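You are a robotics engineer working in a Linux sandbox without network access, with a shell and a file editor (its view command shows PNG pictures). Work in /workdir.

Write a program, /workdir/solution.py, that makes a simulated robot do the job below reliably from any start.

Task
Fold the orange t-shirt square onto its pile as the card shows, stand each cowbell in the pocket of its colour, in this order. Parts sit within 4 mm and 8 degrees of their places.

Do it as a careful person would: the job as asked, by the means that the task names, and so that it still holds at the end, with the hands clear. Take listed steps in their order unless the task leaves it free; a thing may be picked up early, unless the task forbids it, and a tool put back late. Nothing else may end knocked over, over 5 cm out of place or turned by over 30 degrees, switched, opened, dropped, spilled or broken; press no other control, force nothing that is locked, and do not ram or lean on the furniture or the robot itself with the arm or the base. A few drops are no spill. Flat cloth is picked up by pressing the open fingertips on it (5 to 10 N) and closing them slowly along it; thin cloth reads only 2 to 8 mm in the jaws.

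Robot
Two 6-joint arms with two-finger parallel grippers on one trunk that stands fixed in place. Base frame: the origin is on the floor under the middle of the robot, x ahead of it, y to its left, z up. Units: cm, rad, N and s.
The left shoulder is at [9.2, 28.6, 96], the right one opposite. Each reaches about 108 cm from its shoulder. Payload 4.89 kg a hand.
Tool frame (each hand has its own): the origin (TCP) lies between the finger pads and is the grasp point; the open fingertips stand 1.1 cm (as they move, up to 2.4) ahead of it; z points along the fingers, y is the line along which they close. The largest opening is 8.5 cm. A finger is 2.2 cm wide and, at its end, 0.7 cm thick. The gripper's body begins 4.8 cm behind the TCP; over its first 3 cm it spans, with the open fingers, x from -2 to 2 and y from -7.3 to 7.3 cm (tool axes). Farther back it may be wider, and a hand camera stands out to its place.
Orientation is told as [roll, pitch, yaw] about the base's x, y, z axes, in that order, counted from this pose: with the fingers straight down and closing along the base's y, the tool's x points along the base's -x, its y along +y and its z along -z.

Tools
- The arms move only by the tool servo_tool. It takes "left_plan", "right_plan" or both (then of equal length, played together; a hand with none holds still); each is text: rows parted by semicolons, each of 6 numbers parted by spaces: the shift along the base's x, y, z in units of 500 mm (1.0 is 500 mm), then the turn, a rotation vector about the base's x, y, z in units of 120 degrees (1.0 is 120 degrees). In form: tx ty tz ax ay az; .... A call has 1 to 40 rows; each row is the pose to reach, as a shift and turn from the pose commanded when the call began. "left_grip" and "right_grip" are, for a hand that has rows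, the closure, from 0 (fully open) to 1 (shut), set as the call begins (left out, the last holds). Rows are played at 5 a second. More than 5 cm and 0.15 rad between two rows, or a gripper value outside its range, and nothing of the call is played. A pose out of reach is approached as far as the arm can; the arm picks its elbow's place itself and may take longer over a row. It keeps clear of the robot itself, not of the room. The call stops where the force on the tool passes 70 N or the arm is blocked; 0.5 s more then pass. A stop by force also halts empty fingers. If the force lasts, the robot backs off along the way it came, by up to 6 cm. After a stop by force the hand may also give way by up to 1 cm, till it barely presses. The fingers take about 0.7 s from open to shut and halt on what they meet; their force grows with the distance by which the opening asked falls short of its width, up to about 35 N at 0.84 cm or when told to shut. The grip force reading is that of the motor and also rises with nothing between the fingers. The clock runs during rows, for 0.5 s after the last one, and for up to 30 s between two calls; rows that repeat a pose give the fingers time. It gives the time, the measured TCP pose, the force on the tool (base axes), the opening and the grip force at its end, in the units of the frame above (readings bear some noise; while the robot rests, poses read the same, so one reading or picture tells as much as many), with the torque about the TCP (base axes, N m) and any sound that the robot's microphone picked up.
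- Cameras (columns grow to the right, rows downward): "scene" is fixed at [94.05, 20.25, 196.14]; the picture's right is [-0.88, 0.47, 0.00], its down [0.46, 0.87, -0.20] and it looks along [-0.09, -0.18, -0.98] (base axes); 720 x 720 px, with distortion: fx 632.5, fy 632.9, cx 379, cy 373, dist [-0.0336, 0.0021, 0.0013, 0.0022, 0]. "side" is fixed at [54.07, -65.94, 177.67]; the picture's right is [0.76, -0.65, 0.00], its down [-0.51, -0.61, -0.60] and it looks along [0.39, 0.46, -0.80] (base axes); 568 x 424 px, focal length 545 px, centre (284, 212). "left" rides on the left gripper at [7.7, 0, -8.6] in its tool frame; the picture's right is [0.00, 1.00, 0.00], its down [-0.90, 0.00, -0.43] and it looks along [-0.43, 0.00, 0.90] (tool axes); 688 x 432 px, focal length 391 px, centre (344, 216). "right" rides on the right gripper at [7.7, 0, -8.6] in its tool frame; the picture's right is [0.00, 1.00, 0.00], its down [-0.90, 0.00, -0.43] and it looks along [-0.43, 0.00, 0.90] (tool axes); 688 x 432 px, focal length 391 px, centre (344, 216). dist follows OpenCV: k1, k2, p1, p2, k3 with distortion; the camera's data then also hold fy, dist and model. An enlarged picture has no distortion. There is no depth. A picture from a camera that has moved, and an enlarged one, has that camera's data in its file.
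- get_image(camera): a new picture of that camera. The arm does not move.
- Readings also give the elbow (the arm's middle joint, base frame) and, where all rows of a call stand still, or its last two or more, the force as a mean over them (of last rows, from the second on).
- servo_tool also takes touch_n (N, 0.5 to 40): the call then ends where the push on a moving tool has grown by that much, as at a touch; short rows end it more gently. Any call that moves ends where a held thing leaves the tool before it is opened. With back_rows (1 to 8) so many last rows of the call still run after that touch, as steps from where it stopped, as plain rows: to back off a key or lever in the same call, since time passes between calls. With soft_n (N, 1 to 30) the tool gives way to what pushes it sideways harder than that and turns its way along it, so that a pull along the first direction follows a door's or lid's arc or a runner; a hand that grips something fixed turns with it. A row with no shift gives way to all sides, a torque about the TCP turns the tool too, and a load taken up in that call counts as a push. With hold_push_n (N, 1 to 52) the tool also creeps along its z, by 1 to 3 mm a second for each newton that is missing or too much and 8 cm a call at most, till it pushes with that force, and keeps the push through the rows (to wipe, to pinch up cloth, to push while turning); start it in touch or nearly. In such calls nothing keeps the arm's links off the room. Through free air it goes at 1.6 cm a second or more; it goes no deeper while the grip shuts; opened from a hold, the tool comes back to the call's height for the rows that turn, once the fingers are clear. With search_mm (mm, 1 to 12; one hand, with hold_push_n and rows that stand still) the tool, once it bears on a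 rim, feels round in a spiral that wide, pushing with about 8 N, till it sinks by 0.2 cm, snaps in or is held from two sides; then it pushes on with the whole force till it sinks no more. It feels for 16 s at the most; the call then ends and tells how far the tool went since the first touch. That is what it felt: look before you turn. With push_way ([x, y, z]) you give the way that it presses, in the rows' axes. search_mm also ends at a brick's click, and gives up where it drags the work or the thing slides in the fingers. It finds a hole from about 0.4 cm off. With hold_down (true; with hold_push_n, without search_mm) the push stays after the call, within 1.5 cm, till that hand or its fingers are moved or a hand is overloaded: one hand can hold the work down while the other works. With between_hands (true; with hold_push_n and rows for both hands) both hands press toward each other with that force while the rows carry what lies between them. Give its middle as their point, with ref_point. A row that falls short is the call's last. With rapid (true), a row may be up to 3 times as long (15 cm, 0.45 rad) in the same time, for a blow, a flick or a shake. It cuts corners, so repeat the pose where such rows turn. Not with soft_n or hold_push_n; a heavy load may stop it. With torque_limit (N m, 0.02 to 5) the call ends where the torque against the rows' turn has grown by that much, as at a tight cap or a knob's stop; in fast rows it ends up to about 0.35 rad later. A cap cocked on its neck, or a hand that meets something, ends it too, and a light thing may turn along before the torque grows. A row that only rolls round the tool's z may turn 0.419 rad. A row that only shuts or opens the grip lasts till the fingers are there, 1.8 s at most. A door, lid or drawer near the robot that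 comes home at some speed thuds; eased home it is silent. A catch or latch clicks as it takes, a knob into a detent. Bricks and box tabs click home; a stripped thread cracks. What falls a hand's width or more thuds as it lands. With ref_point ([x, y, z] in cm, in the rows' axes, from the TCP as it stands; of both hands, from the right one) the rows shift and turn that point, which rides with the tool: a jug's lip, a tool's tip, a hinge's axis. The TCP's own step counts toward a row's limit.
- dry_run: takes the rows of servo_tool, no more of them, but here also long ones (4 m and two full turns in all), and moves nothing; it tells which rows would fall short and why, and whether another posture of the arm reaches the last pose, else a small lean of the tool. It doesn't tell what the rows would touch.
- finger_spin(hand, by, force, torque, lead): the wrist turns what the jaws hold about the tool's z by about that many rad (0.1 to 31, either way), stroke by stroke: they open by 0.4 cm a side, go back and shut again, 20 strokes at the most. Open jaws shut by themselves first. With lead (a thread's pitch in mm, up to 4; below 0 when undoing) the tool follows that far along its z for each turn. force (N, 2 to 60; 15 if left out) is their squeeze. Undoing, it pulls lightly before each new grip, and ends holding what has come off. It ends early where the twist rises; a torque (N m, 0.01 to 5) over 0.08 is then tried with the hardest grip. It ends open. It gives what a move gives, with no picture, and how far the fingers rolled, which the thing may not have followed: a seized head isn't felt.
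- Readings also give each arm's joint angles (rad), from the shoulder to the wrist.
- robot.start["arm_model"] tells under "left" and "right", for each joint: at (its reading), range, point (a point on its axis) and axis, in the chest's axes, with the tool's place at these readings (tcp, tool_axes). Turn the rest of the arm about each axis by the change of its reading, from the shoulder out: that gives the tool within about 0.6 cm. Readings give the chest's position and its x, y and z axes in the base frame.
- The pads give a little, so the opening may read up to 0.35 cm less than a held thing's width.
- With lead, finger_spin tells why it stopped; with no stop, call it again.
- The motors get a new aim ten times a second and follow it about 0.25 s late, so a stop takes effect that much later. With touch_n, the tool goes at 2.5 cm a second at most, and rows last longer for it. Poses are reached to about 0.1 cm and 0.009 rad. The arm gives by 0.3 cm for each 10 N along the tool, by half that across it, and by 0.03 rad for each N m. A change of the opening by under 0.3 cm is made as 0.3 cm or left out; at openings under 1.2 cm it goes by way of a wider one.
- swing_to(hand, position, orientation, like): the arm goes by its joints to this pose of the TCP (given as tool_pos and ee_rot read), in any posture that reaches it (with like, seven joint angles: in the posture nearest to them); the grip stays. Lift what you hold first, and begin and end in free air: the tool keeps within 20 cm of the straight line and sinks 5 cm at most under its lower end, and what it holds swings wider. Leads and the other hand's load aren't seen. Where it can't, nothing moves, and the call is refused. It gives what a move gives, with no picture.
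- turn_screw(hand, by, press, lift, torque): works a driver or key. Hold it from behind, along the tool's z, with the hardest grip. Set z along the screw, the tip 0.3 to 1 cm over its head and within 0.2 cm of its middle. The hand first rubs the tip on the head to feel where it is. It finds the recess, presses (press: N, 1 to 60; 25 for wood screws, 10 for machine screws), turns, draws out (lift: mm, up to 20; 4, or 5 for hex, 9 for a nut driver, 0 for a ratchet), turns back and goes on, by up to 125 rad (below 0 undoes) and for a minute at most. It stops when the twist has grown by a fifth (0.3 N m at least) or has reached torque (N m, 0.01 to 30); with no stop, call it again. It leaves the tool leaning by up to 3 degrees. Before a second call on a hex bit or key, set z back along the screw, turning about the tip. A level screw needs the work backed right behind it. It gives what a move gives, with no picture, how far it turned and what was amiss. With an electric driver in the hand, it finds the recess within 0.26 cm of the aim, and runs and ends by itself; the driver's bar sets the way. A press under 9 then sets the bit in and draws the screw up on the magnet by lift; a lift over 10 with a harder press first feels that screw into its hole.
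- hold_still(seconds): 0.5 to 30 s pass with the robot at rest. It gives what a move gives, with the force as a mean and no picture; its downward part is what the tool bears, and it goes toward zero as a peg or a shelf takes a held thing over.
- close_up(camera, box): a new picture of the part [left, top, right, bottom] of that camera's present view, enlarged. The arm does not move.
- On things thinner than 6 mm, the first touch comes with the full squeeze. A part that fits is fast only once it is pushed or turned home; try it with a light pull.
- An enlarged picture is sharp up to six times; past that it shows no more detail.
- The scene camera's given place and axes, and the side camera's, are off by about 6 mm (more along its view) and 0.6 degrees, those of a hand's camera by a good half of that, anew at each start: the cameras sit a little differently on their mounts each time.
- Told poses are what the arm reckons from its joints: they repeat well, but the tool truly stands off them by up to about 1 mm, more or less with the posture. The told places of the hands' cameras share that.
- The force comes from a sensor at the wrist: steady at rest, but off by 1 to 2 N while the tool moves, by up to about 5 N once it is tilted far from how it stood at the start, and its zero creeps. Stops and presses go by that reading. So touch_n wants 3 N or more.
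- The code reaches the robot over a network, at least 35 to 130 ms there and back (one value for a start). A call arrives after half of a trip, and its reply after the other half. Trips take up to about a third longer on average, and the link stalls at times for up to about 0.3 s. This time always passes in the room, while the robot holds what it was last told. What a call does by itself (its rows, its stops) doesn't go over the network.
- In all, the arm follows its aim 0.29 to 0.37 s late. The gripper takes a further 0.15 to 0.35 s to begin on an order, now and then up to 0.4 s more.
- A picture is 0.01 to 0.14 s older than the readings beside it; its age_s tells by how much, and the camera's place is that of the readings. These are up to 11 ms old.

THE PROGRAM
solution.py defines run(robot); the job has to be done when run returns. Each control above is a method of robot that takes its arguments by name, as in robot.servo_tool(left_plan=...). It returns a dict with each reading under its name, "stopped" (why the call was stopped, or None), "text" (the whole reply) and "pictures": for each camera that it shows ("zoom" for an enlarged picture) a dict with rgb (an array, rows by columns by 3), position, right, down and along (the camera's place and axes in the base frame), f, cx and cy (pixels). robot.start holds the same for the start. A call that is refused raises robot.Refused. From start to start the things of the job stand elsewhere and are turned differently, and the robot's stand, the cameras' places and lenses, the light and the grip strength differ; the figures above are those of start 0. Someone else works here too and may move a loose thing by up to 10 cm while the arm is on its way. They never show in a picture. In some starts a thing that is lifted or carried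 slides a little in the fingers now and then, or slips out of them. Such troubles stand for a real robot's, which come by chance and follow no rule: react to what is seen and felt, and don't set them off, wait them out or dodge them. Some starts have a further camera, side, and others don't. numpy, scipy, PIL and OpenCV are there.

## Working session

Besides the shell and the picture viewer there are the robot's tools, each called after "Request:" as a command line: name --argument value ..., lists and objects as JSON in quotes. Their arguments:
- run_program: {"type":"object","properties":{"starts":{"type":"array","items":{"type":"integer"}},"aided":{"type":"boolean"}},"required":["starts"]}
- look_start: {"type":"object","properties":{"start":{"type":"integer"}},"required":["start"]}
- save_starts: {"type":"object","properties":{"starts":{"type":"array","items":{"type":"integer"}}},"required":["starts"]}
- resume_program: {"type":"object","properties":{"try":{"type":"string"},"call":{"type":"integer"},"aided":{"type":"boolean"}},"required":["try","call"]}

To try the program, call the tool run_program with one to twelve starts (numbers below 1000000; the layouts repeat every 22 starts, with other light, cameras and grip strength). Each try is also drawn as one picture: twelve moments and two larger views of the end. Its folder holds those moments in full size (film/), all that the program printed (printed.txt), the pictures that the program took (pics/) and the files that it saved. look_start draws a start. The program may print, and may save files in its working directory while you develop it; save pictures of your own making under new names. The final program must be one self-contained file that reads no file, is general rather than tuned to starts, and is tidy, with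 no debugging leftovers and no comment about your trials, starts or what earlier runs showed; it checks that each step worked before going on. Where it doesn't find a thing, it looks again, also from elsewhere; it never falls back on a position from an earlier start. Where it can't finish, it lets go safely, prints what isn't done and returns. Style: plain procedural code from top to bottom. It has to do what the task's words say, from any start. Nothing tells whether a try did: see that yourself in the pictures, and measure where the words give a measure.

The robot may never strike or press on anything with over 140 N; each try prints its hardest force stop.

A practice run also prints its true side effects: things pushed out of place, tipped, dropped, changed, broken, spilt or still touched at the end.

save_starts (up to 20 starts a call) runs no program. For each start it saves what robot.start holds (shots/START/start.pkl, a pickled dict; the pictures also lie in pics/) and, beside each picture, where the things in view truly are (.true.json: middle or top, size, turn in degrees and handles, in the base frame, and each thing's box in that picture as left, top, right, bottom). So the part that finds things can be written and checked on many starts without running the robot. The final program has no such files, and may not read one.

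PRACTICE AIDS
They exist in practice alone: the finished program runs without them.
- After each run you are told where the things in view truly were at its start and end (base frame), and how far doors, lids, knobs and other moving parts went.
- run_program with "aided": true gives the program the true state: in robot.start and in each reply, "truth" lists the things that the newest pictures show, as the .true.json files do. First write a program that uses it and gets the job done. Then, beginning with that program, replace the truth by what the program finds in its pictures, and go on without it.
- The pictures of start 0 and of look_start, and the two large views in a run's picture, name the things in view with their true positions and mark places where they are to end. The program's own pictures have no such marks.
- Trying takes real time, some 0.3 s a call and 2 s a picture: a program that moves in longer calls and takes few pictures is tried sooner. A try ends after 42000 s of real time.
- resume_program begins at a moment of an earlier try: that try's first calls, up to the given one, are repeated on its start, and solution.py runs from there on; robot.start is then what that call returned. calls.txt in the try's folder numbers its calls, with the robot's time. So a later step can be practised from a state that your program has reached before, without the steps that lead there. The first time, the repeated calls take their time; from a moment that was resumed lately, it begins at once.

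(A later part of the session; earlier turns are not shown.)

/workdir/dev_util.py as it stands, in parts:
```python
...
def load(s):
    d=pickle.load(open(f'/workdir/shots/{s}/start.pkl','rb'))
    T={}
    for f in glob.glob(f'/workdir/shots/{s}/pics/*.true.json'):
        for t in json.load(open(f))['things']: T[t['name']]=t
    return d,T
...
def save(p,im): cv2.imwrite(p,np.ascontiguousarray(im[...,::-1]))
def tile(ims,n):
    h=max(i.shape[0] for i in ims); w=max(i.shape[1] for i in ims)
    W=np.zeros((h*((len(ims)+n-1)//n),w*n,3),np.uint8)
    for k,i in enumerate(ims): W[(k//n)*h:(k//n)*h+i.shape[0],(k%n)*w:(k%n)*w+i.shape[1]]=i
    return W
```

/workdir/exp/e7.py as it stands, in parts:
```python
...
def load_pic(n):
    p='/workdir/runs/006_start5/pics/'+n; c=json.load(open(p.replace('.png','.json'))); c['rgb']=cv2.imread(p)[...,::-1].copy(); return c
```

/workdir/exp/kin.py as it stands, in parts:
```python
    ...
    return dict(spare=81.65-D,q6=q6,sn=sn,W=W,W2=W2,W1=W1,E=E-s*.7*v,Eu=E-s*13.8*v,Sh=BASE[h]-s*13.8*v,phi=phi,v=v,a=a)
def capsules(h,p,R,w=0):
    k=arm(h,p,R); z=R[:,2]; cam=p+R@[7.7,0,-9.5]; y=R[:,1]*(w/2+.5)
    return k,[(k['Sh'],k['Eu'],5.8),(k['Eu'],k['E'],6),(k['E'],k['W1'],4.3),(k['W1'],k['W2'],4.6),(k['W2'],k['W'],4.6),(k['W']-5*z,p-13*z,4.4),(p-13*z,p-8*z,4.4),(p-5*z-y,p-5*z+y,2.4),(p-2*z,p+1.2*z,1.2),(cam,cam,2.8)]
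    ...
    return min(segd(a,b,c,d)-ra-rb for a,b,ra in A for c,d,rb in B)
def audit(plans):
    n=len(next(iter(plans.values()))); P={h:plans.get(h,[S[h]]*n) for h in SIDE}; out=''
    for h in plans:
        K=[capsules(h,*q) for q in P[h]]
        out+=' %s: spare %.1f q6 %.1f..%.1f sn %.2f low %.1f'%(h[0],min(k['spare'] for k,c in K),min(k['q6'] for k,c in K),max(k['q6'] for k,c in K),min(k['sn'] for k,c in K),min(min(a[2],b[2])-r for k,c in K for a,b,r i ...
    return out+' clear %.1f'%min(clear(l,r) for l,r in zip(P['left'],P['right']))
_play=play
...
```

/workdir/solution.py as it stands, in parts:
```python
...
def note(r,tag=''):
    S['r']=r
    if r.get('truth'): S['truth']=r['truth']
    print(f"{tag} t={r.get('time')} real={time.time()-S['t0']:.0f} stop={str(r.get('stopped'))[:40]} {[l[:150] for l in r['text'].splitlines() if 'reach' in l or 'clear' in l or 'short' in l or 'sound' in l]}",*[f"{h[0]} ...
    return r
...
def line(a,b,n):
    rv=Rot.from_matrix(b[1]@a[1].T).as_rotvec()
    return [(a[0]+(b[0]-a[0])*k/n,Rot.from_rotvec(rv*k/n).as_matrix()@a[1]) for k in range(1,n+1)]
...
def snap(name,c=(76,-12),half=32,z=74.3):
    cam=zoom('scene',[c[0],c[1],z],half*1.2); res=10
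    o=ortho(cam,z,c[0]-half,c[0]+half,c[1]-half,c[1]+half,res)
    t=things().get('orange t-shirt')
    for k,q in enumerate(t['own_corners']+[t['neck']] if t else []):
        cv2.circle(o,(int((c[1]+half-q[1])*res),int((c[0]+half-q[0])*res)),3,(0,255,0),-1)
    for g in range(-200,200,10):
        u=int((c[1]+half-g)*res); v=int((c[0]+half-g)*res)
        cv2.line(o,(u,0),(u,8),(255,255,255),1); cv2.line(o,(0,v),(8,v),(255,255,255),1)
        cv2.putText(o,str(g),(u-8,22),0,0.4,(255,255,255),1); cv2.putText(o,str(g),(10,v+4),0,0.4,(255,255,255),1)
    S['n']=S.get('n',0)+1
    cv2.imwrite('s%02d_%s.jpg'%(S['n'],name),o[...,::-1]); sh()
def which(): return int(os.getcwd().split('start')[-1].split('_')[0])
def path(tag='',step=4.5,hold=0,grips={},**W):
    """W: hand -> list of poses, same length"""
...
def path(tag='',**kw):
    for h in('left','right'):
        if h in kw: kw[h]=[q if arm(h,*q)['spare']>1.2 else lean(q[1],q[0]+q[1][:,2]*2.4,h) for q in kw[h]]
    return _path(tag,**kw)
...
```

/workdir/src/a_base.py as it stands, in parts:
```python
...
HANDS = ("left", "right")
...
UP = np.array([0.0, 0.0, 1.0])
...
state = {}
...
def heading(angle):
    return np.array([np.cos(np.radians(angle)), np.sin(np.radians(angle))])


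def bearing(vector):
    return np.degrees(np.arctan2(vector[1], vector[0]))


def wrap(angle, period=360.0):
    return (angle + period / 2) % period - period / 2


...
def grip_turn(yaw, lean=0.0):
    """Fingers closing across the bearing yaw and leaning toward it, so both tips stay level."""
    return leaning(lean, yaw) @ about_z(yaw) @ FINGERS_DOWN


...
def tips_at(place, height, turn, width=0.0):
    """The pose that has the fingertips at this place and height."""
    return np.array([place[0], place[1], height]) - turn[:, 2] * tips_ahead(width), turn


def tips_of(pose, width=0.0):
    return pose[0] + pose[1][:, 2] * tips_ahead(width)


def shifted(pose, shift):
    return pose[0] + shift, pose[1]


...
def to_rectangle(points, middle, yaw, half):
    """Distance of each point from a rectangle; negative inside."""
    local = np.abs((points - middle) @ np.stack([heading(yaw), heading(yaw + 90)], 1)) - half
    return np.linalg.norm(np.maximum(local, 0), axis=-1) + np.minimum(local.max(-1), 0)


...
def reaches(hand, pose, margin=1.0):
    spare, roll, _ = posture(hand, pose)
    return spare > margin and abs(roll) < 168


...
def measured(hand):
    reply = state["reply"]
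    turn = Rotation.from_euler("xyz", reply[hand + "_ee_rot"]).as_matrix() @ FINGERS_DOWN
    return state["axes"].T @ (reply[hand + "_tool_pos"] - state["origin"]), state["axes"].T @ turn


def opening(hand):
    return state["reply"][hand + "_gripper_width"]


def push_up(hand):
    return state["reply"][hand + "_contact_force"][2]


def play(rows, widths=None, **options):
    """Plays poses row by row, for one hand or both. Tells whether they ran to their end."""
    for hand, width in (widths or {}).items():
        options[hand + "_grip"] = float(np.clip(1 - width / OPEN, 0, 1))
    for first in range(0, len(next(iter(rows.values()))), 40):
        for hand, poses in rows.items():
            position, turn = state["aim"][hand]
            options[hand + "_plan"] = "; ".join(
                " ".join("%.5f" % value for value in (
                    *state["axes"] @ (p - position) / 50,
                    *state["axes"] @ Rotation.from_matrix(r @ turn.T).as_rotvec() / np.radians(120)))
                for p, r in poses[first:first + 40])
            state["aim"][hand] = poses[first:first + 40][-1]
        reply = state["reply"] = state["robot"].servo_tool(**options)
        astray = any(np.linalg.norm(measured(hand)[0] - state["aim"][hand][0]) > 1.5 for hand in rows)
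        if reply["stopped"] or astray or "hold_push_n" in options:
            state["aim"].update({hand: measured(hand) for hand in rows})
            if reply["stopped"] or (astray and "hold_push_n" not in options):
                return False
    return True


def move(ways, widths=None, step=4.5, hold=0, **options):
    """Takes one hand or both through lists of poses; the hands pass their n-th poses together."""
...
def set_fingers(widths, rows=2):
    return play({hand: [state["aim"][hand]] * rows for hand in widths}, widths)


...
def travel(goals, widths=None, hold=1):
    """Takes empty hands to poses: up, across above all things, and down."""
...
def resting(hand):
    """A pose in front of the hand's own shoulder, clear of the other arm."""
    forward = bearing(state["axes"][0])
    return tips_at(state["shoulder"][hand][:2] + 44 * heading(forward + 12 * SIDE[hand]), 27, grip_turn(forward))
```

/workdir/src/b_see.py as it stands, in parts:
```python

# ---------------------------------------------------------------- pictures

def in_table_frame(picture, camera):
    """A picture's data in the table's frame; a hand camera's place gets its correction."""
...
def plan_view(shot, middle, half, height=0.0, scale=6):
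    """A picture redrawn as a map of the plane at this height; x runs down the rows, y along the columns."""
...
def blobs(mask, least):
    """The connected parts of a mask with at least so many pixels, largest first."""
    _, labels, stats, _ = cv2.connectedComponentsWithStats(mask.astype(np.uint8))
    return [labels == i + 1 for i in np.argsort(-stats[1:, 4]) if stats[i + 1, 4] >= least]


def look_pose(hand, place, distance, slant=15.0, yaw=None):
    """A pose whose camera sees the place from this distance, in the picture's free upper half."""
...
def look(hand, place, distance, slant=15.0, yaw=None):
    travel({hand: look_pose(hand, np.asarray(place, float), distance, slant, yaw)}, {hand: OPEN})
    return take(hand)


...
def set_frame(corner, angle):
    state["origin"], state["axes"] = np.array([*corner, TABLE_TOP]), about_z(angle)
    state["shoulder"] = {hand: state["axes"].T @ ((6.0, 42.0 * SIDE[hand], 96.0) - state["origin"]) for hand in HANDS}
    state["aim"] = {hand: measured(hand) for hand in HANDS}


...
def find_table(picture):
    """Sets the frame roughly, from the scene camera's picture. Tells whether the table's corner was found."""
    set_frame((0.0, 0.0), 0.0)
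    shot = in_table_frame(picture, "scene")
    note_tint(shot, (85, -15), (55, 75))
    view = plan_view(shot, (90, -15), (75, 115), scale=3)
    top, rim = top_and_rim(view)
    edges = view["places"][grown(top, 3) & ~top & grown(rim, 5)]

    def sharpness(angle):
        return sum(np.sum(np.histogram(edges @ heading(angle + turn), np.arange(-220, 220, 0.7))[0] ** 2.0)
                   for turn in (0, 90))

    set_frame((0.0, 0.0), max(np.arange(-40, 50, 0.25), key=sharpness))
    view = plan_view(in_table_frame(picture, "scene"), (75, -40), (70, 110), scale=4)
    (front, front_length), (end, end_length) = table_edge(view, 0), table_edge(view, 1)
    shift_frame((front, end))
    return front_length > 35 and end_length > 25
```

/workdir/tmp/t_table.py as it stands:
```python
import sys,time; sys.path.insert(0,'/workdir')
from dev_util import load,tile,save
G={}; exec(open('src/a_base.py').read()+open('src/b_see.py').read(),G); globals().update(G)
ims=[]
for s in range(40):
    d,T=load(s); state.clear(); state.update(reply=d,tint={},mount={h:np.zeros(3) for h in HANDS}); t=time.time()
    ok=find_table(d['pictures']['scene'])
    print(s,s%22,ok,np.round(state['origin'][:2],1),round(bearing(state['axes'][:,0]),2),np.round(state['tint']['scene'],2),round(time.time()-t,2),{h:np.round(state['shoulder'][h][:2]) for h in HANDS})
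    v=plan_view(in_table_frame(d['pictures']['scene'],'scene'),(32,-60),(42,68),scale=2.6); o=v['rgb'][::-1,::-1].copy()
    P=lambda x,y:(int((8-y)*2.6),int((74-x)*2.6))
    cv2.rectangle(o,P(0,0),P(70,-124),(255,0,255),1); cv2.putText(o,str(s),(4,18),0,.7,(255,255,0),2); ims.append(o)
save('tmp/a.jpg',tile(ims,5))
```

```bash
cd /workdir && python3 - <<'E'
s=open('src/b_see.py').read()
s=s.replace('''    set_frame((0.0, 0.0), max(np.arange(-40, 50, 0.25), key=sharpness))
    view = plan_view(in_table_frame(picture, "scene"), (75, -40), (70, 110), scale=4)
''','''    angle = max(np.arange(0, 90, 0.25), key=sharpness)
    spread = view["places"][blobs(top, 1)[0]]
    set_frame((0.0, 0.0), min(angle, angle - 90, key=lambda depth: np.std(spread @ heading(depth))))
    view = plan_view(in_table_frame(picture, "scene"), (45, -10), (75, 110), scale=4)
''')
open('src/b_see.py','w').write(s)
E
python3 tmp/t_table.py | sort -k2 -n | cut -c1-40 | awk '{printf "%s | ", $0} NR%4==0{print ""}'
cat > src/z_dev.py <<'E'

# ================================================================ dev only
import os, sys, time, pickle, traceback, builtins
LOG = open('log.txt', 'a')
DEV = {'n': 0, 't0': time.time(), 'shots': [], 'truth': {}, 'img': 0}
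def log(*a):
    LOG.write(' '.join(str(np.round(x, 2).tolist()) if isinstance(x, (np.ndarray, float, np.floating)) else str(x) for x in a) + '\n'); LOG.flush()
def print(*a):
    log('PRINT', *a); builtins.print(*a)
def which(): return int(os.getcwd().split('start')[-1].split('_')[0])
def callers():
    f = sys._getframe(2); out = []
    while f:
        n = f.f_code.co_name
        if n in ('run', 'run_core'): break
        if n not in ('call', 'play', 'move', '<dictcomp>', '<listcomp>', '<lambda>', 'take', 'take_core', 'wrapped'): out.append(n)
        f = f.f_back
    return '<'.join(out[:3])
def note_truth(r):
    t = r.get('truth')
    if t:
        if isinstance(t, dict): t = t['things']
        DEV['last_truth'] = t
        for x in t:
            n = x['name']
            if 'folded' in n: n = 'pile%d' % (x['centre'][2] > 76)
            DEV['truth'][n] = x
def tf(p): return (state['axes'].T @ (np.array([p[0], p[1], p[2] if len(p) > 2 else 74.]) - state['origin']))
def true(name):
    t = DEV['truth'][name]; return tf(t['centre']), t.get('yaw', 0) - bearing(state['axes'][:, 0]), t.get('tilt', 0)
class Proxy:
    def __init__(s, r): s.r = r; s.start = r.start; s.Refused = r.Refused; note_truth(r.start)
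    def __getattr__(s, name):
        def call(**k):
            r = getattr(s.r, name)(**k); DEV['n'] += 1; note_truth(r)
            if name in ('servo_tool', 'hold_still'):
                keep = state['reply']; state['reply'] = r
                hs = [h for h in HANDS if h + '_plan' in k] or HANDS
                extra = [l[:140] for l in r['text'].splitlines() if any(w in l for w in ('reach', 'clear', 'short', 'sound', 'body', 'heard'))]
                log('%03d' % DEV['n'], callers(), 't=%.1f' % r['time'], 'real=%d' % (time.time() - DEV['t0']), ('STOP ' + str(r['stopped'])[:50]) if r['stopped'] else '', extra or '',
                    *['| %s %s F%s w%.2f g%.0f' % (h[0], np.round(tips_of(measured(h), min(8.5, max(0, opening(h)))), 1).tolist(), np.round(r[h + '_contact_force'], 1).tolist(), opening(h), r[h + '_finger_force']) for h in hs])
                state['reply'] = keep
            return r
        return call
take_core = take
def take(camera, *a, **k):
    shot = take_core(camera, *a, **k); DEV['shot'] = shot
    DEV['shots'].append(dict(n=DEV['n'], by=callers(), tag=DEV.get('tag'), shot={k: v for k, v in shot.items() if k != 'rgb'}, truth=dict(DEV['truth']), origin=state['origin'], axes=state['axes'],
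                             tint=dict(state['tint']), mount=dict(state['mount']), reply={k: v for k, v in state['reply'].items() if k not in ('pictures', 'truth', 'text')}))
    pickle.dump(DEV['shots'], open('shots.pkl', 'wb'))
    return shot
def draw(name, view, marks=(), lines=()):
    o = view['rgb'].copy(); p0 = view['places'][0, 0]; sc = view['scale']
    P = lambda q: (int(round((q[1] - p0[1]) * sc)), int(round((q[0] - p0[0]) * sc)))
    for L in lines:
        cv2.polylines(o, [np.array([P(q) for q in L], np.int32)], True, (0, 255, 0), 1)
    for q in marks: cv2.circle(o, P(q), 3, (255, 0, 255), -1)
    o = np.ascontiguousarray(o[::-1, ::-1]); H, W = o.shape[:2]
    for g in range(-150, 100, 5):
        u, v = W - 1 - P((g, g))[0], H - 1 - P((g, g))[1]
        cv2.line(o, (u, H - 7), (u, H), (255, 255, 255), 1); cv2.line(o, (0, v), (7, v), (255, 255, 255), 1)
        if g % 10 == 0: cv2.putText(o, str(g), (u - 10, H - 10), 0, 0.35, (255, 255, 255), 1); cv2.putText(o, str(g), (9, v + 4), 0, 0.35, (255, 255, 255), 1)
    DEV['img'] += 1; cv2.imwrite('s%02d_%s.jpg' % (DEV['img'], name), o[..., ::-1])
E
cat > src/x_survey.py <<'E'

BELLS = ("gold", "silver", "red", "green", "blue")
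def near_hand(p): return min(HANDS, key=lambda h: np.linalg.norm(p[:2] - state['shoulder'][h][:2]) - 12 * (h == 'left'))
def only(h):
    o = 'left' if h == 'right' else 'right'
    if np.linalg.norm(state['aim'][o][0] - resting(o)[0]) > 3: travel({o: resting(o)})
def best_yaw(h, p, yaw):
    return min((yaw, yaw + 180), key=lambda y: abs(wrap(y - bearing(p[:2] - state['shoulder'][h][:2]))))
def body():
    k = which()
    find_table(state['robot'].start['pictures']['scene'])
    DEV['tag'] = 'survey'
    travel({'left': look_pose('left', np.array([20., -28]), 52), 'right': look_pose('right', np.array([20., -88]), 52)} if state['shoulder']['left'][1] < 50 else {'left': resting('left'), 'right': look_pose('right', np.array([20., -28]), 52)})
    take('left'); take('right'); take('scene')
    DEV['tag'] = 'heap'; p = true('orange t-shirt')[0]; only('right'); look('right', p[:2], 38); 
    DEV['tag'] = 'pile'; p = true('pile1')[0] if 'pile1' in DEV['truth'] else np.array([18., -100]); look('right', p[:2], 40)
    p, yaw, _ = true('prize board'); h = near_hand(p); only(h); DEV['tag'] = 'board'
    look(h, p[:2], 30); look(h, p[:2], 26, 10, best_yaw(h, p, yaw))
    for c in BELLS:
        p, yaw, _ = true(c + ' cowbell'); h = near_hand(p); only(h)
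        DEV['tag'] = 'bell ' + c; look(h, p[:2], 25, 5)
        y = best_yaw(h, p, yaw); R = grip_turn(y)
        DEV['tag'] = 'hover ' + c; travel({h: (np.array([p[0], p[1], 12.]), R)}); take(h)
    # lay two bells down
    for c in ('silver', ('gold', 'red', 'green', 'blue')[k % 4]):
        p, yaw, _ = true(c + ' cowbell'); h = near_hand(p); only(h); y = best_yaw(h, p, yaw + 90); R = grip_turn(y, -25)
        g = tips_at(p, 2.0, R, 3.5)
        if not reaches(h, g): continue
        travel({h: g}, {h: 6}); set_fingers({h: 0}); DEV['tag'] = 'held ' + c; take(h)
        others = [true(n + ' cowbell')[0][:2] for n in BELLS if n != c]; B = true('prize board'); H = true('orange t-shirt')[0]
        cand = [np.array([x, yy]) for x in range(12, 45, 3) for yy in range(-60, -8, 3)]
        cand = [q for q in cand if min(np.linalg.norm(q - o) for o in others) > 9 and to_rectangle(q, B[0][:2], B[1], np.array([3.3, 13.5])) > 8 and np.linalg.norm(q - H[:2]) > 22 and np.linalg.norm(q - state['shoulder'][h][:2]) < 85]
        if not cand: set_fingers({h: 6}); continue
        q = min(cand, key=lambda q: np.linalg.norm(q - p[:2])); y2 = bearing(q - state['shoulder'][h][:2]) + (k * 37 + len(c) * 50) % 120 - 60
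        move({h: [shifted(g, UP * 9), tips_at(q, 11, grip_turn(y2, -25), 3.5), tips_at(q, 2.8, grip_turn(y2, 36), 3.5)]}, hold=1); set_fingers({h: 7}, 4)
        DEV['tag'] = 'lying ' + c; look(h, q, 25, 5); look(h, q, 22, 20, y2 + 70)
    DEV['tag'] = 'survey2'; h = near_hand(np.array([20., -28])); only(h); look(h, (20., -28), 52); travel({h: resting(h) for h in HANDS}); take('scene')
def run(robot):
    robot = Proxy(robot); state.update(robot=robot, reply=robot.start, tint={}, mount={})
    try: body()
    except Exception: log(traceback.format_exc())
E
cat src/a_base.py src/b_see.py src/z_dev.py src/x_survey.py > solution.py
cat > mock.py <<'E'
import sys,os,pickle,numpy as np
from scipy.spatial.transform import Rotation as Rot
from dev_util import load
R0=np.diag([-1.,1,-1]); UP=np.array([0,0,1.])
K={'np':np,'S':{},'play':None}; exec(open('/workdir/exp/kin.py').read().split('def audit')[0],K)
class Mock:
    class Refused(Exception): pass
    def __init__(s,k,verbose=False):
        d,T=load(k); s.start=d; d['truth']=list(T.values()); s.t=0; s.issues=[]; s.n=0; s.T=T
        s.P={h:(np.array(d[h+'_tool_pos']),np.eye(3)) for h in('left','right')}; s.w={'left':8.5,'right':8.5}
    def rep(s,**k):
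        r=dict(s.start); r['text']=''; r['time']=round(s.t,1); r.pop('truth'); r['stopped']=None; s.n+=1
        for h in s.P: r[h+'_tool_pos']=list(s.P[h][0]); r[h+'_ee_rot']=list(Rot.from_matrix(s.P[h][1]).as_euler('xyz')); r[h+'_gripper_width']=s.w[h]
        r.update(k); return r
    def servo_tool(s,**k):
        Q={}; n=0
        for h in s.P:
            if h+'_plan' not in k: continue
            rows=np.array([[float(x) for x in r.split()] for r in k[h+'_plan'].split(';')]); assert len(rows)<=40 and n in(0,len(rows)); n=len(rows)
            p,R=s.P[h]; Q[h]=[(p+r[:3]*50,Rot.from_rotvec(r[3:]*np.radians(120)).as_matrix()@R) for r in rows]
            for a,b in zip([s.P[h]]+Q[h],Q[h]): assert np.linalg.norm(a[0]-b[0])<=5.0 and Rot.from_matrix(a[1]@b[1].T).magnitude()<=0.15,(np.linalg.norm(a[0]-b[0]),Rot.from_matrix(a[1]@b[1].T).magnitude())
            if h+'_grip' in k: s.w[h]=max(0.3,8.5*(1-k[h+'_grip']))
        A={h:[(p,R@R0) for p,R in Q.get(h,[s.P[h]]*n)] for h in s.P}; out=[]
        for h in Q:
            C=[K['capsules'](h,*q) for q in A[h]]; sp=min(c[0]['spare'] for c in C); q6=max(abs(c[0]['q6']) for c in C); low=min(min(a[2],b[2])-r for _,c in C for a,b,r in c[:8]+c[9:])-74
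            if sp<0.4: out.append('%s spare %.1f'%(h,sp))
            if q6>3.0: out.append('%s q6 %.2f'%(h,q6))
            if low<0.8: out.append('%s low %.1f'%(h,low))
            if min(c[0]['sn'] for c in C)<.4: out.append(h+' singular')
            near=min(np.hypot(*q[0][:2]) for q in A[h])
            if near<33: out.append('%s trunk %.0f'%(h,near))
            s.P[h]=Q[h][-1]
        cl=min(K['clear'](l,r) for l,r in zip(A['left'],A['right']))
        if cl<2.5: out.append('clear %.1f'%cl)
        if out:
            f=sys._getframe(2); names=[]
            while f and len(names)<4:
                if f.f_code.co_name not in('call','play','move','wrapped'): names.append('%s:%d'%(f.f_code.co_name,f.f_lineno))
                f=f.f_back
            s.issues.append('%03d %s %s'%(s.n+1,'<'.join(names),out))
        s.t+=n*.2+.6
        return s.rep()
    def get_image(s,camera):
        c=dict(s.start['pictures'][camera])
        if camera in s.P:
            p,R=s.P[camera]; R=R@R0; c.update(position=p+R@[7.7,0,-8.6],right=R@[0,1.,0],down=R@[-.903,0,-.43],along=R@[-.43,0,.903])
        return s.rep(pictures={camera:c})
    def close_up(s,camera,box): return s.rep(pictures={'zoom':s.start['pictures'][camera]})
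    def hold_still(s,seconds): s.t+=seconds; return s.rep()
if __name__=='__main__':
    for k in map(int,sys.argv[1:]):
        os.environ['MOCK']='1'; d=f'/workdir/tmp/mock_start{k}'; os.makedirs(d,exist_ok=True); os.chdir(d)
        if os.path.exists('log.txt'): os.remove('log.txt')
        G={}; exec(compile(open('/workdir/solution.py').read(),'/workdir/solution.py','exec'),G); m=Mock(k); G['run'](m); print('== start',k,'time %.0f'%m.t,'calls',m.n)
        for i in m.issues: print('   ',i)
        t=open('log.txt').read()
        if 'Traceback' in t: print(t[t.index('Traceback'):][-900:])
E
python3 mock.py $(seq 0 21) 2>&1 | cut -c1-200
```

```text
0 0 True [62.7 48.4] -0.25 [-0.11 -0.04] | 22 0 True [62.  50.2] 0.0 [-0.19 -0.03]  | 1 1 True [52.7 39.2] -0.5 [-0.14 -0.02]  | 23 1 True [52.6 40.1] -1.0 [-0.15  0.  ] | 
2 2 True [61.9 38. ] 0.25 [-0.17 -0.05]  | 24 2 True [63.2 38.6] 0.0 [-0.14 -0.06]  | 25 3 True [30.6 15.7] 45.0 [-0.16 -0.02] | 3 3 True [31.8 14.2] 44.5 [-0.11 -0.04]  | 
26 4 True [66.8 43.6] 0.25 [-0.18  0.  ] | 4 4 True [68.3 43. ] 0.0 [-0.14  0.02] 0 | 27 5 True [52.3 58.5] -0.75 [-0.08 -0.02 | 5 5 True [53.1 59.4] 0.0 [-0.16 -0.01] 0 | 
28 6 True [52.3 47.8] 0.0 [-0.19  0.01]  | 6 6 True [52.9 50. ] 0.25 [-0.13 -0.02]  | 29 7 True [56.3 45.3] 0.5 [-0.16  0.05]  | 7 7 True [57.2 43.3] 0.0 [-0.19  0.03] 0 | 
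30 8 True [51.2 40.6] 0.75 [-0.21  0.08] | 8 8 True [51.6 37.7] 0.0 [-0.14 -0.04] 0 | 31 9 True [67.5 43.1] 0.0 [-0.12 -0.07]  | 9 9 True [67.  42.8] 0.0 [-0.16  0.02] 0 | 
10 10 True [52.7 28.4] 0.5 [-0.13 -0.02] | 32 10 True [53.5 27.7] 0.25 [-0.2   0.02 | 11 11 True [52.4 39.7] 0.25 [-0.12 -0.04 | 33 11 True [51.6 38.7] 0.0 [-0.14 -0.04] | 
12 12 True [53.  29.5] -0.5 [-0.13 -0.02 | 34 12 True [53.6 28. ] 0.0 [-0.17 -0.02] | 13 13 True [22.6 14.6] 45.25 [-0.17  0.  | 35 13 True [25.1 17.1] 44.5 [-0.14  0.06 | 
14 14 True [16.7 58.4] 45.0 [-0.13 -0.03 | 36 14 True [15.2 58.8] 45.0 [-0.23  0.12 | 15 15 True [53.7 39.4] -0.5 [-0.16  0.05 | 37 15 True [51.8 39.8] 0.5 [-0.15 -0.02] | 
16 16 True [ 21.2 -38.7] 45.0 [-0.17 -0. | 38 16 True [ 23.1 -38.3] 44.25 [-0.17  0 | 17 17 True [33.3 15.2] 45.0 [-0.17 -0.02 | 39 17 True [31.8 16.3] 45.25 [-0.16 -0.0 | 
18 18 True [57.8 34.3] 0.0 [-0.15 -0.03] | 19 19 True [67.6 32.5] -0.75 [-0.15 -0.0 | 20 20 True [62.3 38.5] -0.5 [-0.14  0.01 | 21 21 True [56.2 33.7] 0.0 [-0.14 -0.02] | 
== start 0 time 58 calls 38
== start 1 time 74 calls 48
== start 2 time 94 calls 56
== start 3 time 95 calls 58
== start 4 time 66 calls 48
== start 5 time 90 calls 58
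== start 6 time 101 calls 58
== start 7 time 99 calls 58
== start 8 time 95 calls 58
== start 9 time 70 calls 48
== start 10 time 96 calls 58
== start 11 time 102 calls 58
== start 12 time 92 calls 58
== start 13 time 92 calls 58
== start 14 time 94 calls 58
== start 15 time 89 calls 58
== start 16 time 89 calls 56
== start 17 time 101 calls 58
== start 18 time 88 calls 58
== start 19 time 73 calls 48
== start 20 time 63 calls 43
== start 21 time 78 calls 50
```

Request:
run_program --starts '[1100,1103,1104,1108,1110,1111,1113,1114,1116,1118,1119,1121]' --aided true

```text
start 1100: the program ran to its end; ended at 64 s after 38 calls; force stops 0; side effects: none; picture: runs/012_start1100/film.png
truly, at the start (base frame, cm): orange t-shirt middle [86.2, -13.4, 77.5], its own corners (two of the hem, then the upper outer ends) [[81.6, -12.6, 74.3], [85.3, -14.4, 74.1], [88.3, -21.7, 74.1], [87.4, -3.0, 74.1]], the middle of its top edge [91.7, -13.7, 74.7], 21% lying open; prize board middle [76.4, 27.4, 75.2], turned 11.0 degrees; gold cowbell middle [78.5, 1.9, 76.9], turned -111.0 degrees; silver cowbell middle [86.3, 19.3, 76.9], turned 32.0 degrees; red cowbell middle [66.8, 16.7, 76.9], turned 55.0 degrees; green cowbell middle [65.8, 28.0, 76.9], turned 83.0 degrees; blue cowbell middle [88.4, 44.9, 76.9], turned 5.0 degrees
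truly, at the end (base frame, cm): orange t-shirt middle [86.2, -13.4, 77.5], its own corners (two of the hem, then the upper outer ends) [[81.6, -12.6, 74.3], [85.3, -14.4, 74.1], [88.3, -21.7, 74.1], [87.4, -3.0, 74.1]], the middle of its top edge [91.7, -13.7, 74.7], 21% lying open; prize board middle [76.4, 27.4, 75.2], turned 11.0 degrees; gold cowbell middle [78.5, 1.9, 76.9], turned -111.0 degrees; silver cowbell middle [86.3, 19.3, 76.9], turned 32.0 degrees; red cowbell middle [66.8, 16.7, 76.9], turned 55.0 degrees; green cowbell middle [65.8, 28.0, 76.9], turned 83.0 degrees; blue cowbell middle [88.4, 44.9, 76.9], turned 5.0 degrees; folded orange t-shirt middle [83.1, -49.9, 77.1], turned -76.0 degrees; folded orange t-shirt middle [84.1, -48.7, 75.0], turned -79.0 degrees

start 1103: the program ran to its end; ended at 105 s after 58 calls; force stops 0; side effects: none; picture: runs/012_start1103/film.png
truly, at the start (base frame, cm): orange t-shirt middle [91.6, -12.9, 77.5], its own corners (two of the hem, then the upper outer ends) [[88.0, -15.8, 74.3], [91.8, -14.2, 74.1], [99.2, -16.6, 74.1], [84.4, -5.3, 74.1]], the middle of its top edge [95.3, -8.9, 74.6], 21% lying open; prize board middle [63.4, 14.3, 75.2], turned 58.0 degrees; gold cowbell middle [57.7, 5.3, 76.9], turned -94.0 degrees; silver cowbell middle [52.7, 9.4, 76.9], turned 0.0 degrees; red cowbell middle [75.4, -0.1, 76.9], turned -14.0 degrees; green cowbell middle [50.5, 27.1, 76.9], turned -87.0 degrees; blue cowbell middle [63.0, -7.8, 76.9], turned 117.0 degrees
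truly, at the end (base frame, cm): orange t-shirt middle [91.6, -12.9, 77.5], its own corners (two of the hem, then the upper outer ends) [[88.0, -15.8, 74.3], [91.8, -14.2, 74.1], [99.2, -16.6, 74.1], [84.4, -5.3, 74.1]], the middle of its top edge [95.3, -8.9, 74.6], 21% lying open; prize board middle [63.4, 14.3, 75.2], turned 58.0 degrees; gold cowbell middle [57.7, 5.3, 76.9], turned -94.0 degrees; silver cowbell middle [65.4, 27.0, 75.1], turned 67.0 degrees; red cowbell middle [75.4, -0.1, 76.9], turned -14.0 degrees; green cowbell middle [50.5, 27.1, 76.9], turned -87.0 degrees; blue cowbell middle [65.9, -3.4, 75.1], turned 70.0 degrees

start 1104: the program ran to its end; ended at 78 s after 48 calls; force stops 0; side effects: none; picture: runs/012_start1104/film.png
truly, at the start (base frame, cm): orange t-shirt middle [82.3, -18.1, 77.5], its own corners (two of the hem, then the upper outer ends) [[78.4, -20.5, 74.3], [82.4, -19.5, 74.1], [89.4, -22.9, 74.1], [76.4, -9.6, 74.1]], the middle of its top edge [86.6, -14.7, 74.7], 21% lying open; prize board middle [83.5, 23.5, 75.2], turned 0.0 degrees; gold cowbell middle [73.2, 18.9, 76.9], turned -58.0 degrees; silver cowbell middle [74.5, 33.5, 76.9], turned -32.0 degrees; red cowbell middle [75.6, 27.6, 76.9], turned 168.0 degrees; green cowbell middle [97.4, 10.7, 76.9], turned -42.0 degrees; blue cowbell middle [80.5, -4.9, 76.9], turned -82.0 degrees
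truly, at the end (base frame, cm): orange t-shirt middle [82.3, -18.1, 77.5], its own corners (two of the hem, then the upper outer ends) [[78.4, -20.5, 74.3], [82.4, -19.5, 74.1], [89.4, -22.9, 74.1], [76.4, -9.6, 74.1]], the middle of its top edge [86.6, -14.7, 74.7], 21% lying open; prize board middle [83.5, 23.5, 75.2], turned 0.0 degrees; gold cowbell middle [73.2, 18.8, 76.9], turned -58.0 degrees; silver cowbell middle [74.5, 33.5, 76.9], turned -33.0 degrees; red cowbell middle [75.6, 27.6, 76.9], turned 168.0 degrees; green cowbell middle [97.4, 10.7, 76.9], turned -42.0 degrees; blue cowbell middle [80.5, -4.9, 76.9], turned -82.0 degrees

start 1108: the program ran to its end; ended at 97 s after 58 calls; force stops 0; side effects: none; picture: runs/012_start1108/film.png
truly, at the start (base frame, cm): orange t-shirt middle [64.6, -19.6, 77.5], its own corners (two of the hem, then the upper outer ends) [[60.1, -20.9, 74.3], [64.3, -20.9, 74.1], [70.2, -26.0, 74.1], [61.0, -9.8, 74.1]], the middle of its top edge [69.6, -17.4, 74.6], 21% lying open; prize board middle [83.6, 5.0, 75.2], turned 177.0 degrees; gold cowbell middle [63.2, 13.1, 76.9], turned 7.0 degrees; silver cowbell middle [66.1, 29.5, 76.9], turned -151.0 degrees; red cowbell middle [66.7, 6.0, 76.9], turned -137.0 degrees; green cowbell middle [59.1, 25.0, 76.9], turned 136.0 degrees; blue cowbell middle [65.5, 35.7, 76.9], turned 121.0 degrees; folded orange t-shirt middle [71.9, -50.5, 77.1], turned -119.0 degrees; folded orange t-shirt middle [72.8, -50.1, 75.0], turned -122.0 degrees
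truly, at the end (base frame, cm): orange t-shirt middle [64.6, -19.6, 77.5], its own corners (two of the hem, then the upper outer ends) [[60.1, -20.9, 74.3], [64.3, -20.9, 74.1], [70.2, -26.0, 74.1], [61.0, -9.8, 74.1]], the middle of its top edge [69.6, -17.4, 74.6], 21% lying open; prize board middle [83.6, 5.0, 75.2], turned 177.0 degrees; gold cowbell middle [61.6, 15.6, 75.1], turned 30.0 degrees; silver cowbell middle [67.9, 27.8, 75.1], turned -139.0 degrees; red cowbell middle [66.7, 6.0, 76.9], turned -137.0 degrees; green cowbell middle [59.1, 25.0, 76.9], turned 136.0 degrees; blue cowbell middle [65.5, 35.7, 76.9], turned 121.0 degrees; folded orange t-shirt middle [71.9, -50.5, 77.1], turned -119.0 degrees; folded orange t-shirt middle [72.8, -50.1, 75.0], turned -122.0 degrees

start 1110: the program ran to its end; ended at 106 s after 58 calls; force stops 0; side effects: none; picture: runs/012_start1110/film.png
truly, at the start (base frame, cm): orange t-shirt middle [75.8, -35.7, 77.5], its own corners (two of the hem, then the upper outer ends) [[71.4, -34.6, 74.3], [74.9, -36.7, 74.1], [77.6, -44.1, 74.1], [77.6, -25.4, 74.1]], the middle of its top edge [81.3, -36.2, 74.7], 21% lying open; prize board middle [85.7, -7.5, 75.2], turned -155.0 degrees; gold cowbell middle [59.0, -8.0, 76.9], turned 173.0 degrees; silver cowbell middle [69.8, 1.5, 76.9], turned 20.0 degrees; red cowbell middle [67.3, -9.2, 76.9], turned -58.0 degrees; green cowbell middle [65.9, 13.8, 76.9], turned -91.0 degrees; blue cowbell middle [57.4, 23.1, 76.9], turned -133.0 degrees; folded orange t-shirt middle [70.9, -59.8, 77.1], turned -111.0 degrees; folded orange t-shirt middle [71.8, -59.5, 75.0], turned -113.0 degrees
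truly, at the end (base frame, cm): orange t-shirt middle [75.8, -35.7, 77.5], its own corners (two of the hem, then the upper outer ends) [[71.4, -34.6, 74.3], [74.9, -36.7, 74.1], [77.6, -44.1, 74.1], [77.6, -25.4, 74.1]], the middle of its top edge [81.3, -36.2, 74.7], 21% lying open; prize board middle [85.7, -7.5, 75.2], turned -155.0 degrees; gold cowbell middle [59.0, -8.0, 76.9], turned 173.0 degrees; silver cowbell middle [65.7, 3.1, 75.1], turned 78.0 degrees; red cowbell middle [67.3, -9.2, 76.9], turned -58.0 degrees; green cowbell middle [65.8, 15.5, 75.1], turned -156.0 degrees; blue cowbell middle [57.4, 23.1, 76.9], turned -133.0 degrees; folded orange t-shirt middle [70.9, -59.8, 77.1], turned -111.0 degrees; folded orange t-shirt middle [71.8, -59.5, 75.0], turned -113.0 degrees

start 1111: the program ran to its end; ended at 110 s after 58 calls; force stops 0; side effects: none; picture: runs/012_start1111/film.png
truly, at the start (base frame, cm): orange t-shirt middle [74.0, -27.4, 77.5], its own corners (two of the hem, then the upper outer ends) [[69.6, -26.1, 74.3], [73.1, -28.3, 74.1], [75.4, -35.8, 74.1], [76.2, -17.2, 74.1]], the middle of its top edge [79.5, -28.1, 74.6], 20% lying open; prize board middle [71.0, 12.0, 75.2], turned -73.0 degrees; gold cowbell middle [63.2, 29.5, 76.9], turned 68.0 degrees; silver cowbell middle [70.1, 27.2, 76.9], turned -133.0 degrees; red cowbell middle [61.3, -4.4, 76.9], turned 77.0 degrees; green cowbell middle [56.5, 25.9, 76.9], turned 53.0 degrees; blue cowbell middle [55.5, -5.0, 76.9], turned -75.0 degrees
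truly, at the end (base frame, cm): orange t-shirt middle [74.0, -27.4, 77.5], its own corners (two of the hem, then the upper outer ends) [[69.6, -26.1, 74.3], [73.1, -28.3, 74.1], [75.4, -35.8, 74.1], [76.2, -17.2, 74.1]], the middle of its top edge [79.5, -28.1, 74.6], 20% lying open; prize board middle [71.0, 12.0, 75.2], turned -73.0 degrees; gold cowbell middle [63.2, 29.5, 76.9], turned 68.0 degrees; silver cowbell middle [69.8, 24.7, 75.1], turned 163.0 degrees; red cowbell middle [61.3, -4.4, 76.9], turned 77.0 degrees; green cowbell middle [56.5, 25.9, 76.9], turned 53.0 degrees; blue cowbell middle [70.8, -1.3, 75.1], turned -161.0 degrees; folded orange t-shirt middle [68.8, -63.4, 77.1], turned -99.0 degrees; folded orange t-shirt middle [69.8, -63.7, 75.0], turned -101.0 degrees

start 1113: the program ran to its end; ended at 102 s after 58 calls; force stops 0; side effects: none; picture: runs/012_start1113/film.png
truly, at the start (base frame, cm): orange t-shirt middle [87.7, -16.1, 77.5], its own corners (two of the hem, then the upper outer ends) [[84.4, -19.3, 74.3], [88.0, -17.4, 74.1], [95.7, -19.2, 74.1], [80.0, -9.0, 74.1]], the middle of its top edge [91.2, -11.8, 74.7], 21% lying open; prize board middle [48.7, 16.9, 75.2], turned 140.0 degrees; gold cowbell middle [65.8, -3.4, 76.9], turned -101.0 degrees; silver cowbell middle [37.3, 20.0, 76.9], turned 57.0 degrees; red cowbell middle [62.8, 16.5, 76.9], turned -99.0 degrees; green cowbell middle [46.7, 0.4, 76.9], turned 129.0 degrees; blue cowbell middle [73.6, -1.2, 76.9], turned -50.0 degrees
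truly, at the end (base frame, cm): orange t-shirt middle [87.7, -16.1, 77.5], its own corners (two of the hem, then the upper outer ends) [[84.4, -19.3, 74.3], [88.0, -17.4, 74.1], [95.7, -19.2, 74.1], [80.0, -9.0, 74.1]], the middle of its top edge [91.2, -11.8, 74.7], 21% lying open; prize board middle [48.7, 16.9, 75.2], turned 140.0 degrees; gold cowbell middle [65.8, -3.4, 76.9], turned -101.0 degrees; silver cowbell middle [55.7, 7.3, 75.1], turned 65.0 degrees; red cowbell middle [63.5, 14.7, 75.1], turned -126.0 degrees; green cowbell middle [46.7, 0.4, 76.9], turned 129.0 degrees; blue cowbell middle [73.6, -1.2, 76.9], turned -50.0 degrees

start 1114: the program ran to its end; ended at 108 s after 58 calls; force stops 0; side effects: none; picture: runs/012_start1114/film.png
truly, at the start (base frame, cm): orange t-shirt middle [77.0, 26.1, 77.5], its own corners (two of the hem, then the upper outer ends) [[75.5, 21.8, 74.3], [77.8, 25.2, 74.1], [85.4, 27.1, 74.1], [66.8, 28.7, 74.1]], the middle of its top edge [78.0, 31.6, 74.6], 20% lying open; prize board middle [42.4, 54.4, 75.2], turned 45.0 degrees; gold cowbell middle [42.5, 35.9, 76.9], turned 78.0 degrees; silver cowbell middle [51.3, 62.9, 76.9], turned 27.0 degrees; red cowbell middle [56.7, 34.7, 76.9], turned -162.0 degrees; green cowbell middle [33.9, 48.6, 76.9], turned -80.0 degrees; blue cowbell middle [61.9, 41.6, 76.9], turned -4.0 degrees
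truly, at the end (base frame, cm): orange t-shirt middle [77.0, 26.1, 77.5], its own corners (two of the hem, then the upper outer ends) [[75.5, 21.8, 74.3], [77.8, 25.2, 74.1], [85.4, 27.1, 74.1], [66.8, 28.7, 74.1]], the middle of its top edge [78.0, 31.6, 74.6], 20% lying open; prize board middle [42.4, 54.4, 75.2], turned 45.0 degrees; gold cowbell middle [42.5, 35.9, 76.9], turned 78.0 degrees; silver cowbell middle [51.5, 63.6, 75.1], turned 164.0 degrees; red cowbell middle [56.7, 34.7, 76.9], turned -162.0 degrees; green cowbell middle [44.6, 69.8, 75.1], turned -42.0 degrees; blue cowbell middle [61.9, 41.6, 76.9], turned -4.0 degrees

start 1116: the program ran to its end; ended at 98 s after 56 calls; force stops 0; side effects: none; picture: runs/012_start1116/film.png
truly, at the start (base frame, cm): orange t-shirt middle [76.6, -74.6, 77.5], its own corners (two of the hem, then the upper outer ends) [[73.4, -77.8, 74.3], [77.0, -75.8, 74.1], [84.7, -77.4, 74.1], [68.8, -67.7, 74.1]], the middle of its top edge [80.0, -70.1, 74.6], 21% lying open; prize board middle [60.2, -31.5, 75.2], turned -128.0 degrees; gold cowbell middle [58.7, -62.6, 76.9], turned 71.0 degrees; silver cowbell middle [40.9, -45.3, 76.9], turned 114.0 degrees; red cowbell middle [61.7, -53.8, 76.9], turned -160.0 degrees; green cowbell middle [44.5, -28.5, 76.9], turned 168.0 degrees; blue cowbell middle [50.2, -45.2, 76.9], turned -121.0 degrees
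truly, at the end (base frame, cm): orange t-shirt middle [76.6, -74.6, 77.5], its own corners (two of the hem, then the upper outer ends) [[73.4, -77.8, 74.3], [77.0, -75.8, 74.1], [84.7, -77.4, 74.1], [68.8, -67.7, 74.1]], the middle of its top edge [80.0, -70.1, 74.6], 21% lying open; prize board middle [60.2, -31.5, 75.2], turned -128.0 degrees; gold cowbell middle [70.5, -51.3, 76.9], turned 112.0 degrees; silver cowbell middle [36.5, -44.1, 75.1], turned 115.0 degrees; red cowbell middle [61.7, -53.8, 76.9], turned -160.0 degrees; green cowbell middle [44.5, -28.5, 76.9], turned 168.0 degrees; blue cowbell middle [50.2, -45.2, 76.9], turned -121.0 degrees

start 1118: the program ran to its end; ended at 97 s after 58 calls; force stops 0; side effects: none; picture: runs/012_start1118/film.png
truly, at the start (base frame, cm): orange t-shirt middle [79.4, -34.3, 77.5], its own corners (two of the hem, then the upper outer ends) [[75.3, -36.5, 74.3], [79.4, -35.7, 74.1], [86.3, -39.4, 74.1], [73.9, -25.5, 74.1]], the middle of its top edge [83.9, -31.1, 74.7], 20% lying open; prize board middle [91.6, 15.1, 75.2], turned 157.0 degrees; gold cowbell middle [78.0, 26.4, 76.9], turned 43.0 degrees; silver cowbell middle [70.0, 27.3, 76.9], turned -1.0 degrees; red cowbell middle [77.8, -8.1, 76.9], turned -170.0 degrees; green cowbell middle [76.0, 2.3, 76.9], turned -67.0 degrees; blue cowbell middle [64.5, 14.4, 76.9], turned 78.0 degrees
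truly, at the end (base frame, cm): orange t-shirt middle [79.4, -34.3, 77.5], its own corners (two of the hem, then the upper outer ends) [[75.3, -36.5, 74.3], [79.4, -35.7, 74.1], [86.3, -39.4, 74.1], [73.9, -25.5, 74.1]], the middle of its top edge [83.9, -31.1, 74.7], 20% lying open; prize board middle [91.6, 15.1, 75.2], turned 157.0 degrees; gold cowbell middle [78.0, 26.4, 76.9], turned 43.0 degrees; silver cowbell middle [75.2, 18.3, 75.1], turned 53.0 degrees; red cowbell middle [77.8, -8.1, 76.9], turned -170.0 degrees; green cowbell middle [72.3, 2.1, 75.1], turned -82.0 degrees; blue cowbell middle [64.5, 14.4, 76.9], turned 78.0 degrees; folded orange t-shirt middle [75.4, -59.1, 77.1], turned -87.0 degrees; folded orange t-shirt middle [76.5, -58.5, 75.0], turned -90.0 degrees

start 1119: the program ran to its end; ended at 81 s after 48 calls; force stops 0; side effects: none; picture: runs/012_start1119/film.png
truly, at the start (base frame, cm): orange t-shirt middle [82.9, -23.1, 77.5], its own corners (two of the hem, then the upper outer ends) [[78.3, -23.5, 74.3], [82.4, -24.3, 74.1], [87.2, -30.5, 74.1], [81.3, -12.8, 74.1]], the middle of its top edge [88.3, -21.9, 74.6], 21% lying open; prize board middle [84.9, 6.6, 75.2], turned 177.0 degrees; gold cowbell middle [91.7, 27.7, 76.9], turned 117.0 degrees; silver cowbell middle [74.0, 26.4, 76.9], turned 100.0 degrees; red cowbell middle [72.8, -3.2, 76.9], turned -115.0 degrees; green cowbell middle [75.7, 17.9, 76.9], turned 102.0 degrees; blue cowbell middle [71.4, 3.6, 76.9], turned 55.0 degrees
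truly, at the end (base frame, cm): orange t-shirt middle [82.9, -23.1, 77.5], its own corners (two of the hem, then the upper outer ends) [[78.3, -23.5, 74.3], [82.4, -24.3, 74.1], [87.2, -30.5, 74.1], [81.3, -12.8, 74.1]], the middle of its top edge [88.3, -21.9, 74.6], 21% lying open; prize board middle [84.9, 6.6, 75.2], turned 177.0 degrees; gold cowbell middle [91.7, 27.7, 76.9], turned 117.0 degrees; silver cowbell middle [74.0, 26.4, 76.9], turned 100.0 degrees; red cowbell middle [72.8, -3.2, 76.9], turned -115.0 degrees; green cowbell middle [75.7, 17.9, 76.9], turned 102.0 degrees; blue cowbell middle [71.4, 3.5, 76.9], turned 54.0 degrees

start 1121: the program ran to its end; ended at 100 s after 55 calls; force stops 0; side effects: none; picture: runs/012_start1121/film.png
truly, at the start (base frame, cm): orange t-shirt middle [71.3, -34.1, 77.5], its own corners (two of the hem, then the upper outer ends) [[66.8, -34.9, 74.3], [70.9, -35.3, 74.1], [76.3, -41.0, 74.1], [68.7, -24.0, 74.1]], the middle of its top edge [76.5, -32.3, 74.7], 21% lying open; prize board middle [79.8, 5.7, 75.2], turned -33.0 degrees; gold cowbell middle [62.9, -12.7, 76.9], turned -156.0 degrees; silver cowbell middle [73.4, 28.3, 76.9], turned 145.0 degrees; red cowbell middle [62.1, 16.6, 76.9], turned 28.0 degrees; green cowbell middle [64.7, 8.2, 76.9], turned -169.0 degrees; blue cowbell middle [75.7, 22.7, 76.9], turned 89.0 degrees
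truly, at the end (base frame, cm): orange t-shirt middle [71.3, -34.1, 77.5], its own corners (two of the hem, then the upper outer ends) [[66.8, -34.9, 74.3], [70.9, -35.3, 74.1], [76.3, -41.0, 74.1], [68.7, -24.0, 74.1]], the middle of its top edge [76.5, -32.3, 74.7], 21% lying open; prize board middle [79.8, 5.7, 75.2], turned -33.0 degrees; gold cowbell middle [62.9, -12.7, 76.9], turned -156.0 degrees; silver cowbell middle [87.6, 26.5, 75.1], turned 42.0 degrees; red cowbell middle [62.1, 16.6, 76.9], turned 29.0 degrees; green cowbell middle [64.7, 8.2, 76.9], turned -169.0 degrees; blue cowbell middle [75.7, 22.7, 76.9], turned 89.0 degrees; folded orange t-shirt middle [72.9, -66.2, 77.1], turned -93.0 degrees; folded orange t-shirt middle [73.9, -66.2, 75.0], turned -96.0 degrees
```

```bash
cd /workdir
grep -h -E 'STOP|Trace|\[.' runs/012_*/log.txt | grep -E "STOP|Trace|\['" | cut -c1-220
cat > dl.py <<'E'
import sys,glob,pickle,numpy as np,cv2,os
sys.path.insert(0,'/workdir')
from dev_util import tile,save
def core(*parts):
    G={}; exec(compile(''.join(open('/workdir/src/'+p).read() for p in parts),'core','exec'),G); return G
def shots(pat,tag=None,by=None):
    for d in sorted(glob.glob('/workdir/runs/'+pat)):
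        if not os.path.exists(d+'/shots.pkl'): continue
        for s in pickle.load(open(d+'/shots.pkl','rb')):
            if tag and not (s['tag'] or '').startswith(tag): continue
            if by and by not in s['by']: continue
            f=glob.glob(d+'/pics/%03d_*.png'%s['n'])
            if not f: continue
            s['shot']['rgb']=cv2.imread(f[0])[...,::-1].copy(); s['dir']=d; s['start']=int(d.split('start')[-1].split('_')[0]); s['file']=f[0]
            yield s
def tru(s,name):
    t=s['truth'][name]; return s['axes'].T@(np.array(t['centre'])-s['origin']),t.get('yaw',0)-np.degrees(np.arctan2(s['axes'][1,0],s['axes'][0,0])),t.get('tilt',0)
def label(im,t): im=np.ascontiguousarray(im); cv2.putText(im,str(t),(3,13),0,.45,(255,255,0),1); return im
E
python3 - <<'E'
from dl import *
ims=[label(cv2.resize(s['shot']['rgb'],None,fx=.68,fy=.68,interpolation=cv2.INTER_AREA),s['start']) for s in shots('012_*','survey') if s['tag']=='survey' and s['shot']['camera']!='scene']
save('tmp/a.jpg',tile(ims,4))
E
```

```text
046 body t=80.5 real=245 STOP stopped in row 13 (right hand): the held thing lef ['heard: thud'] | r [27.0, -45.1, 8.6] F[-0.8, 0.7, -0.6] w0.00 g32
```

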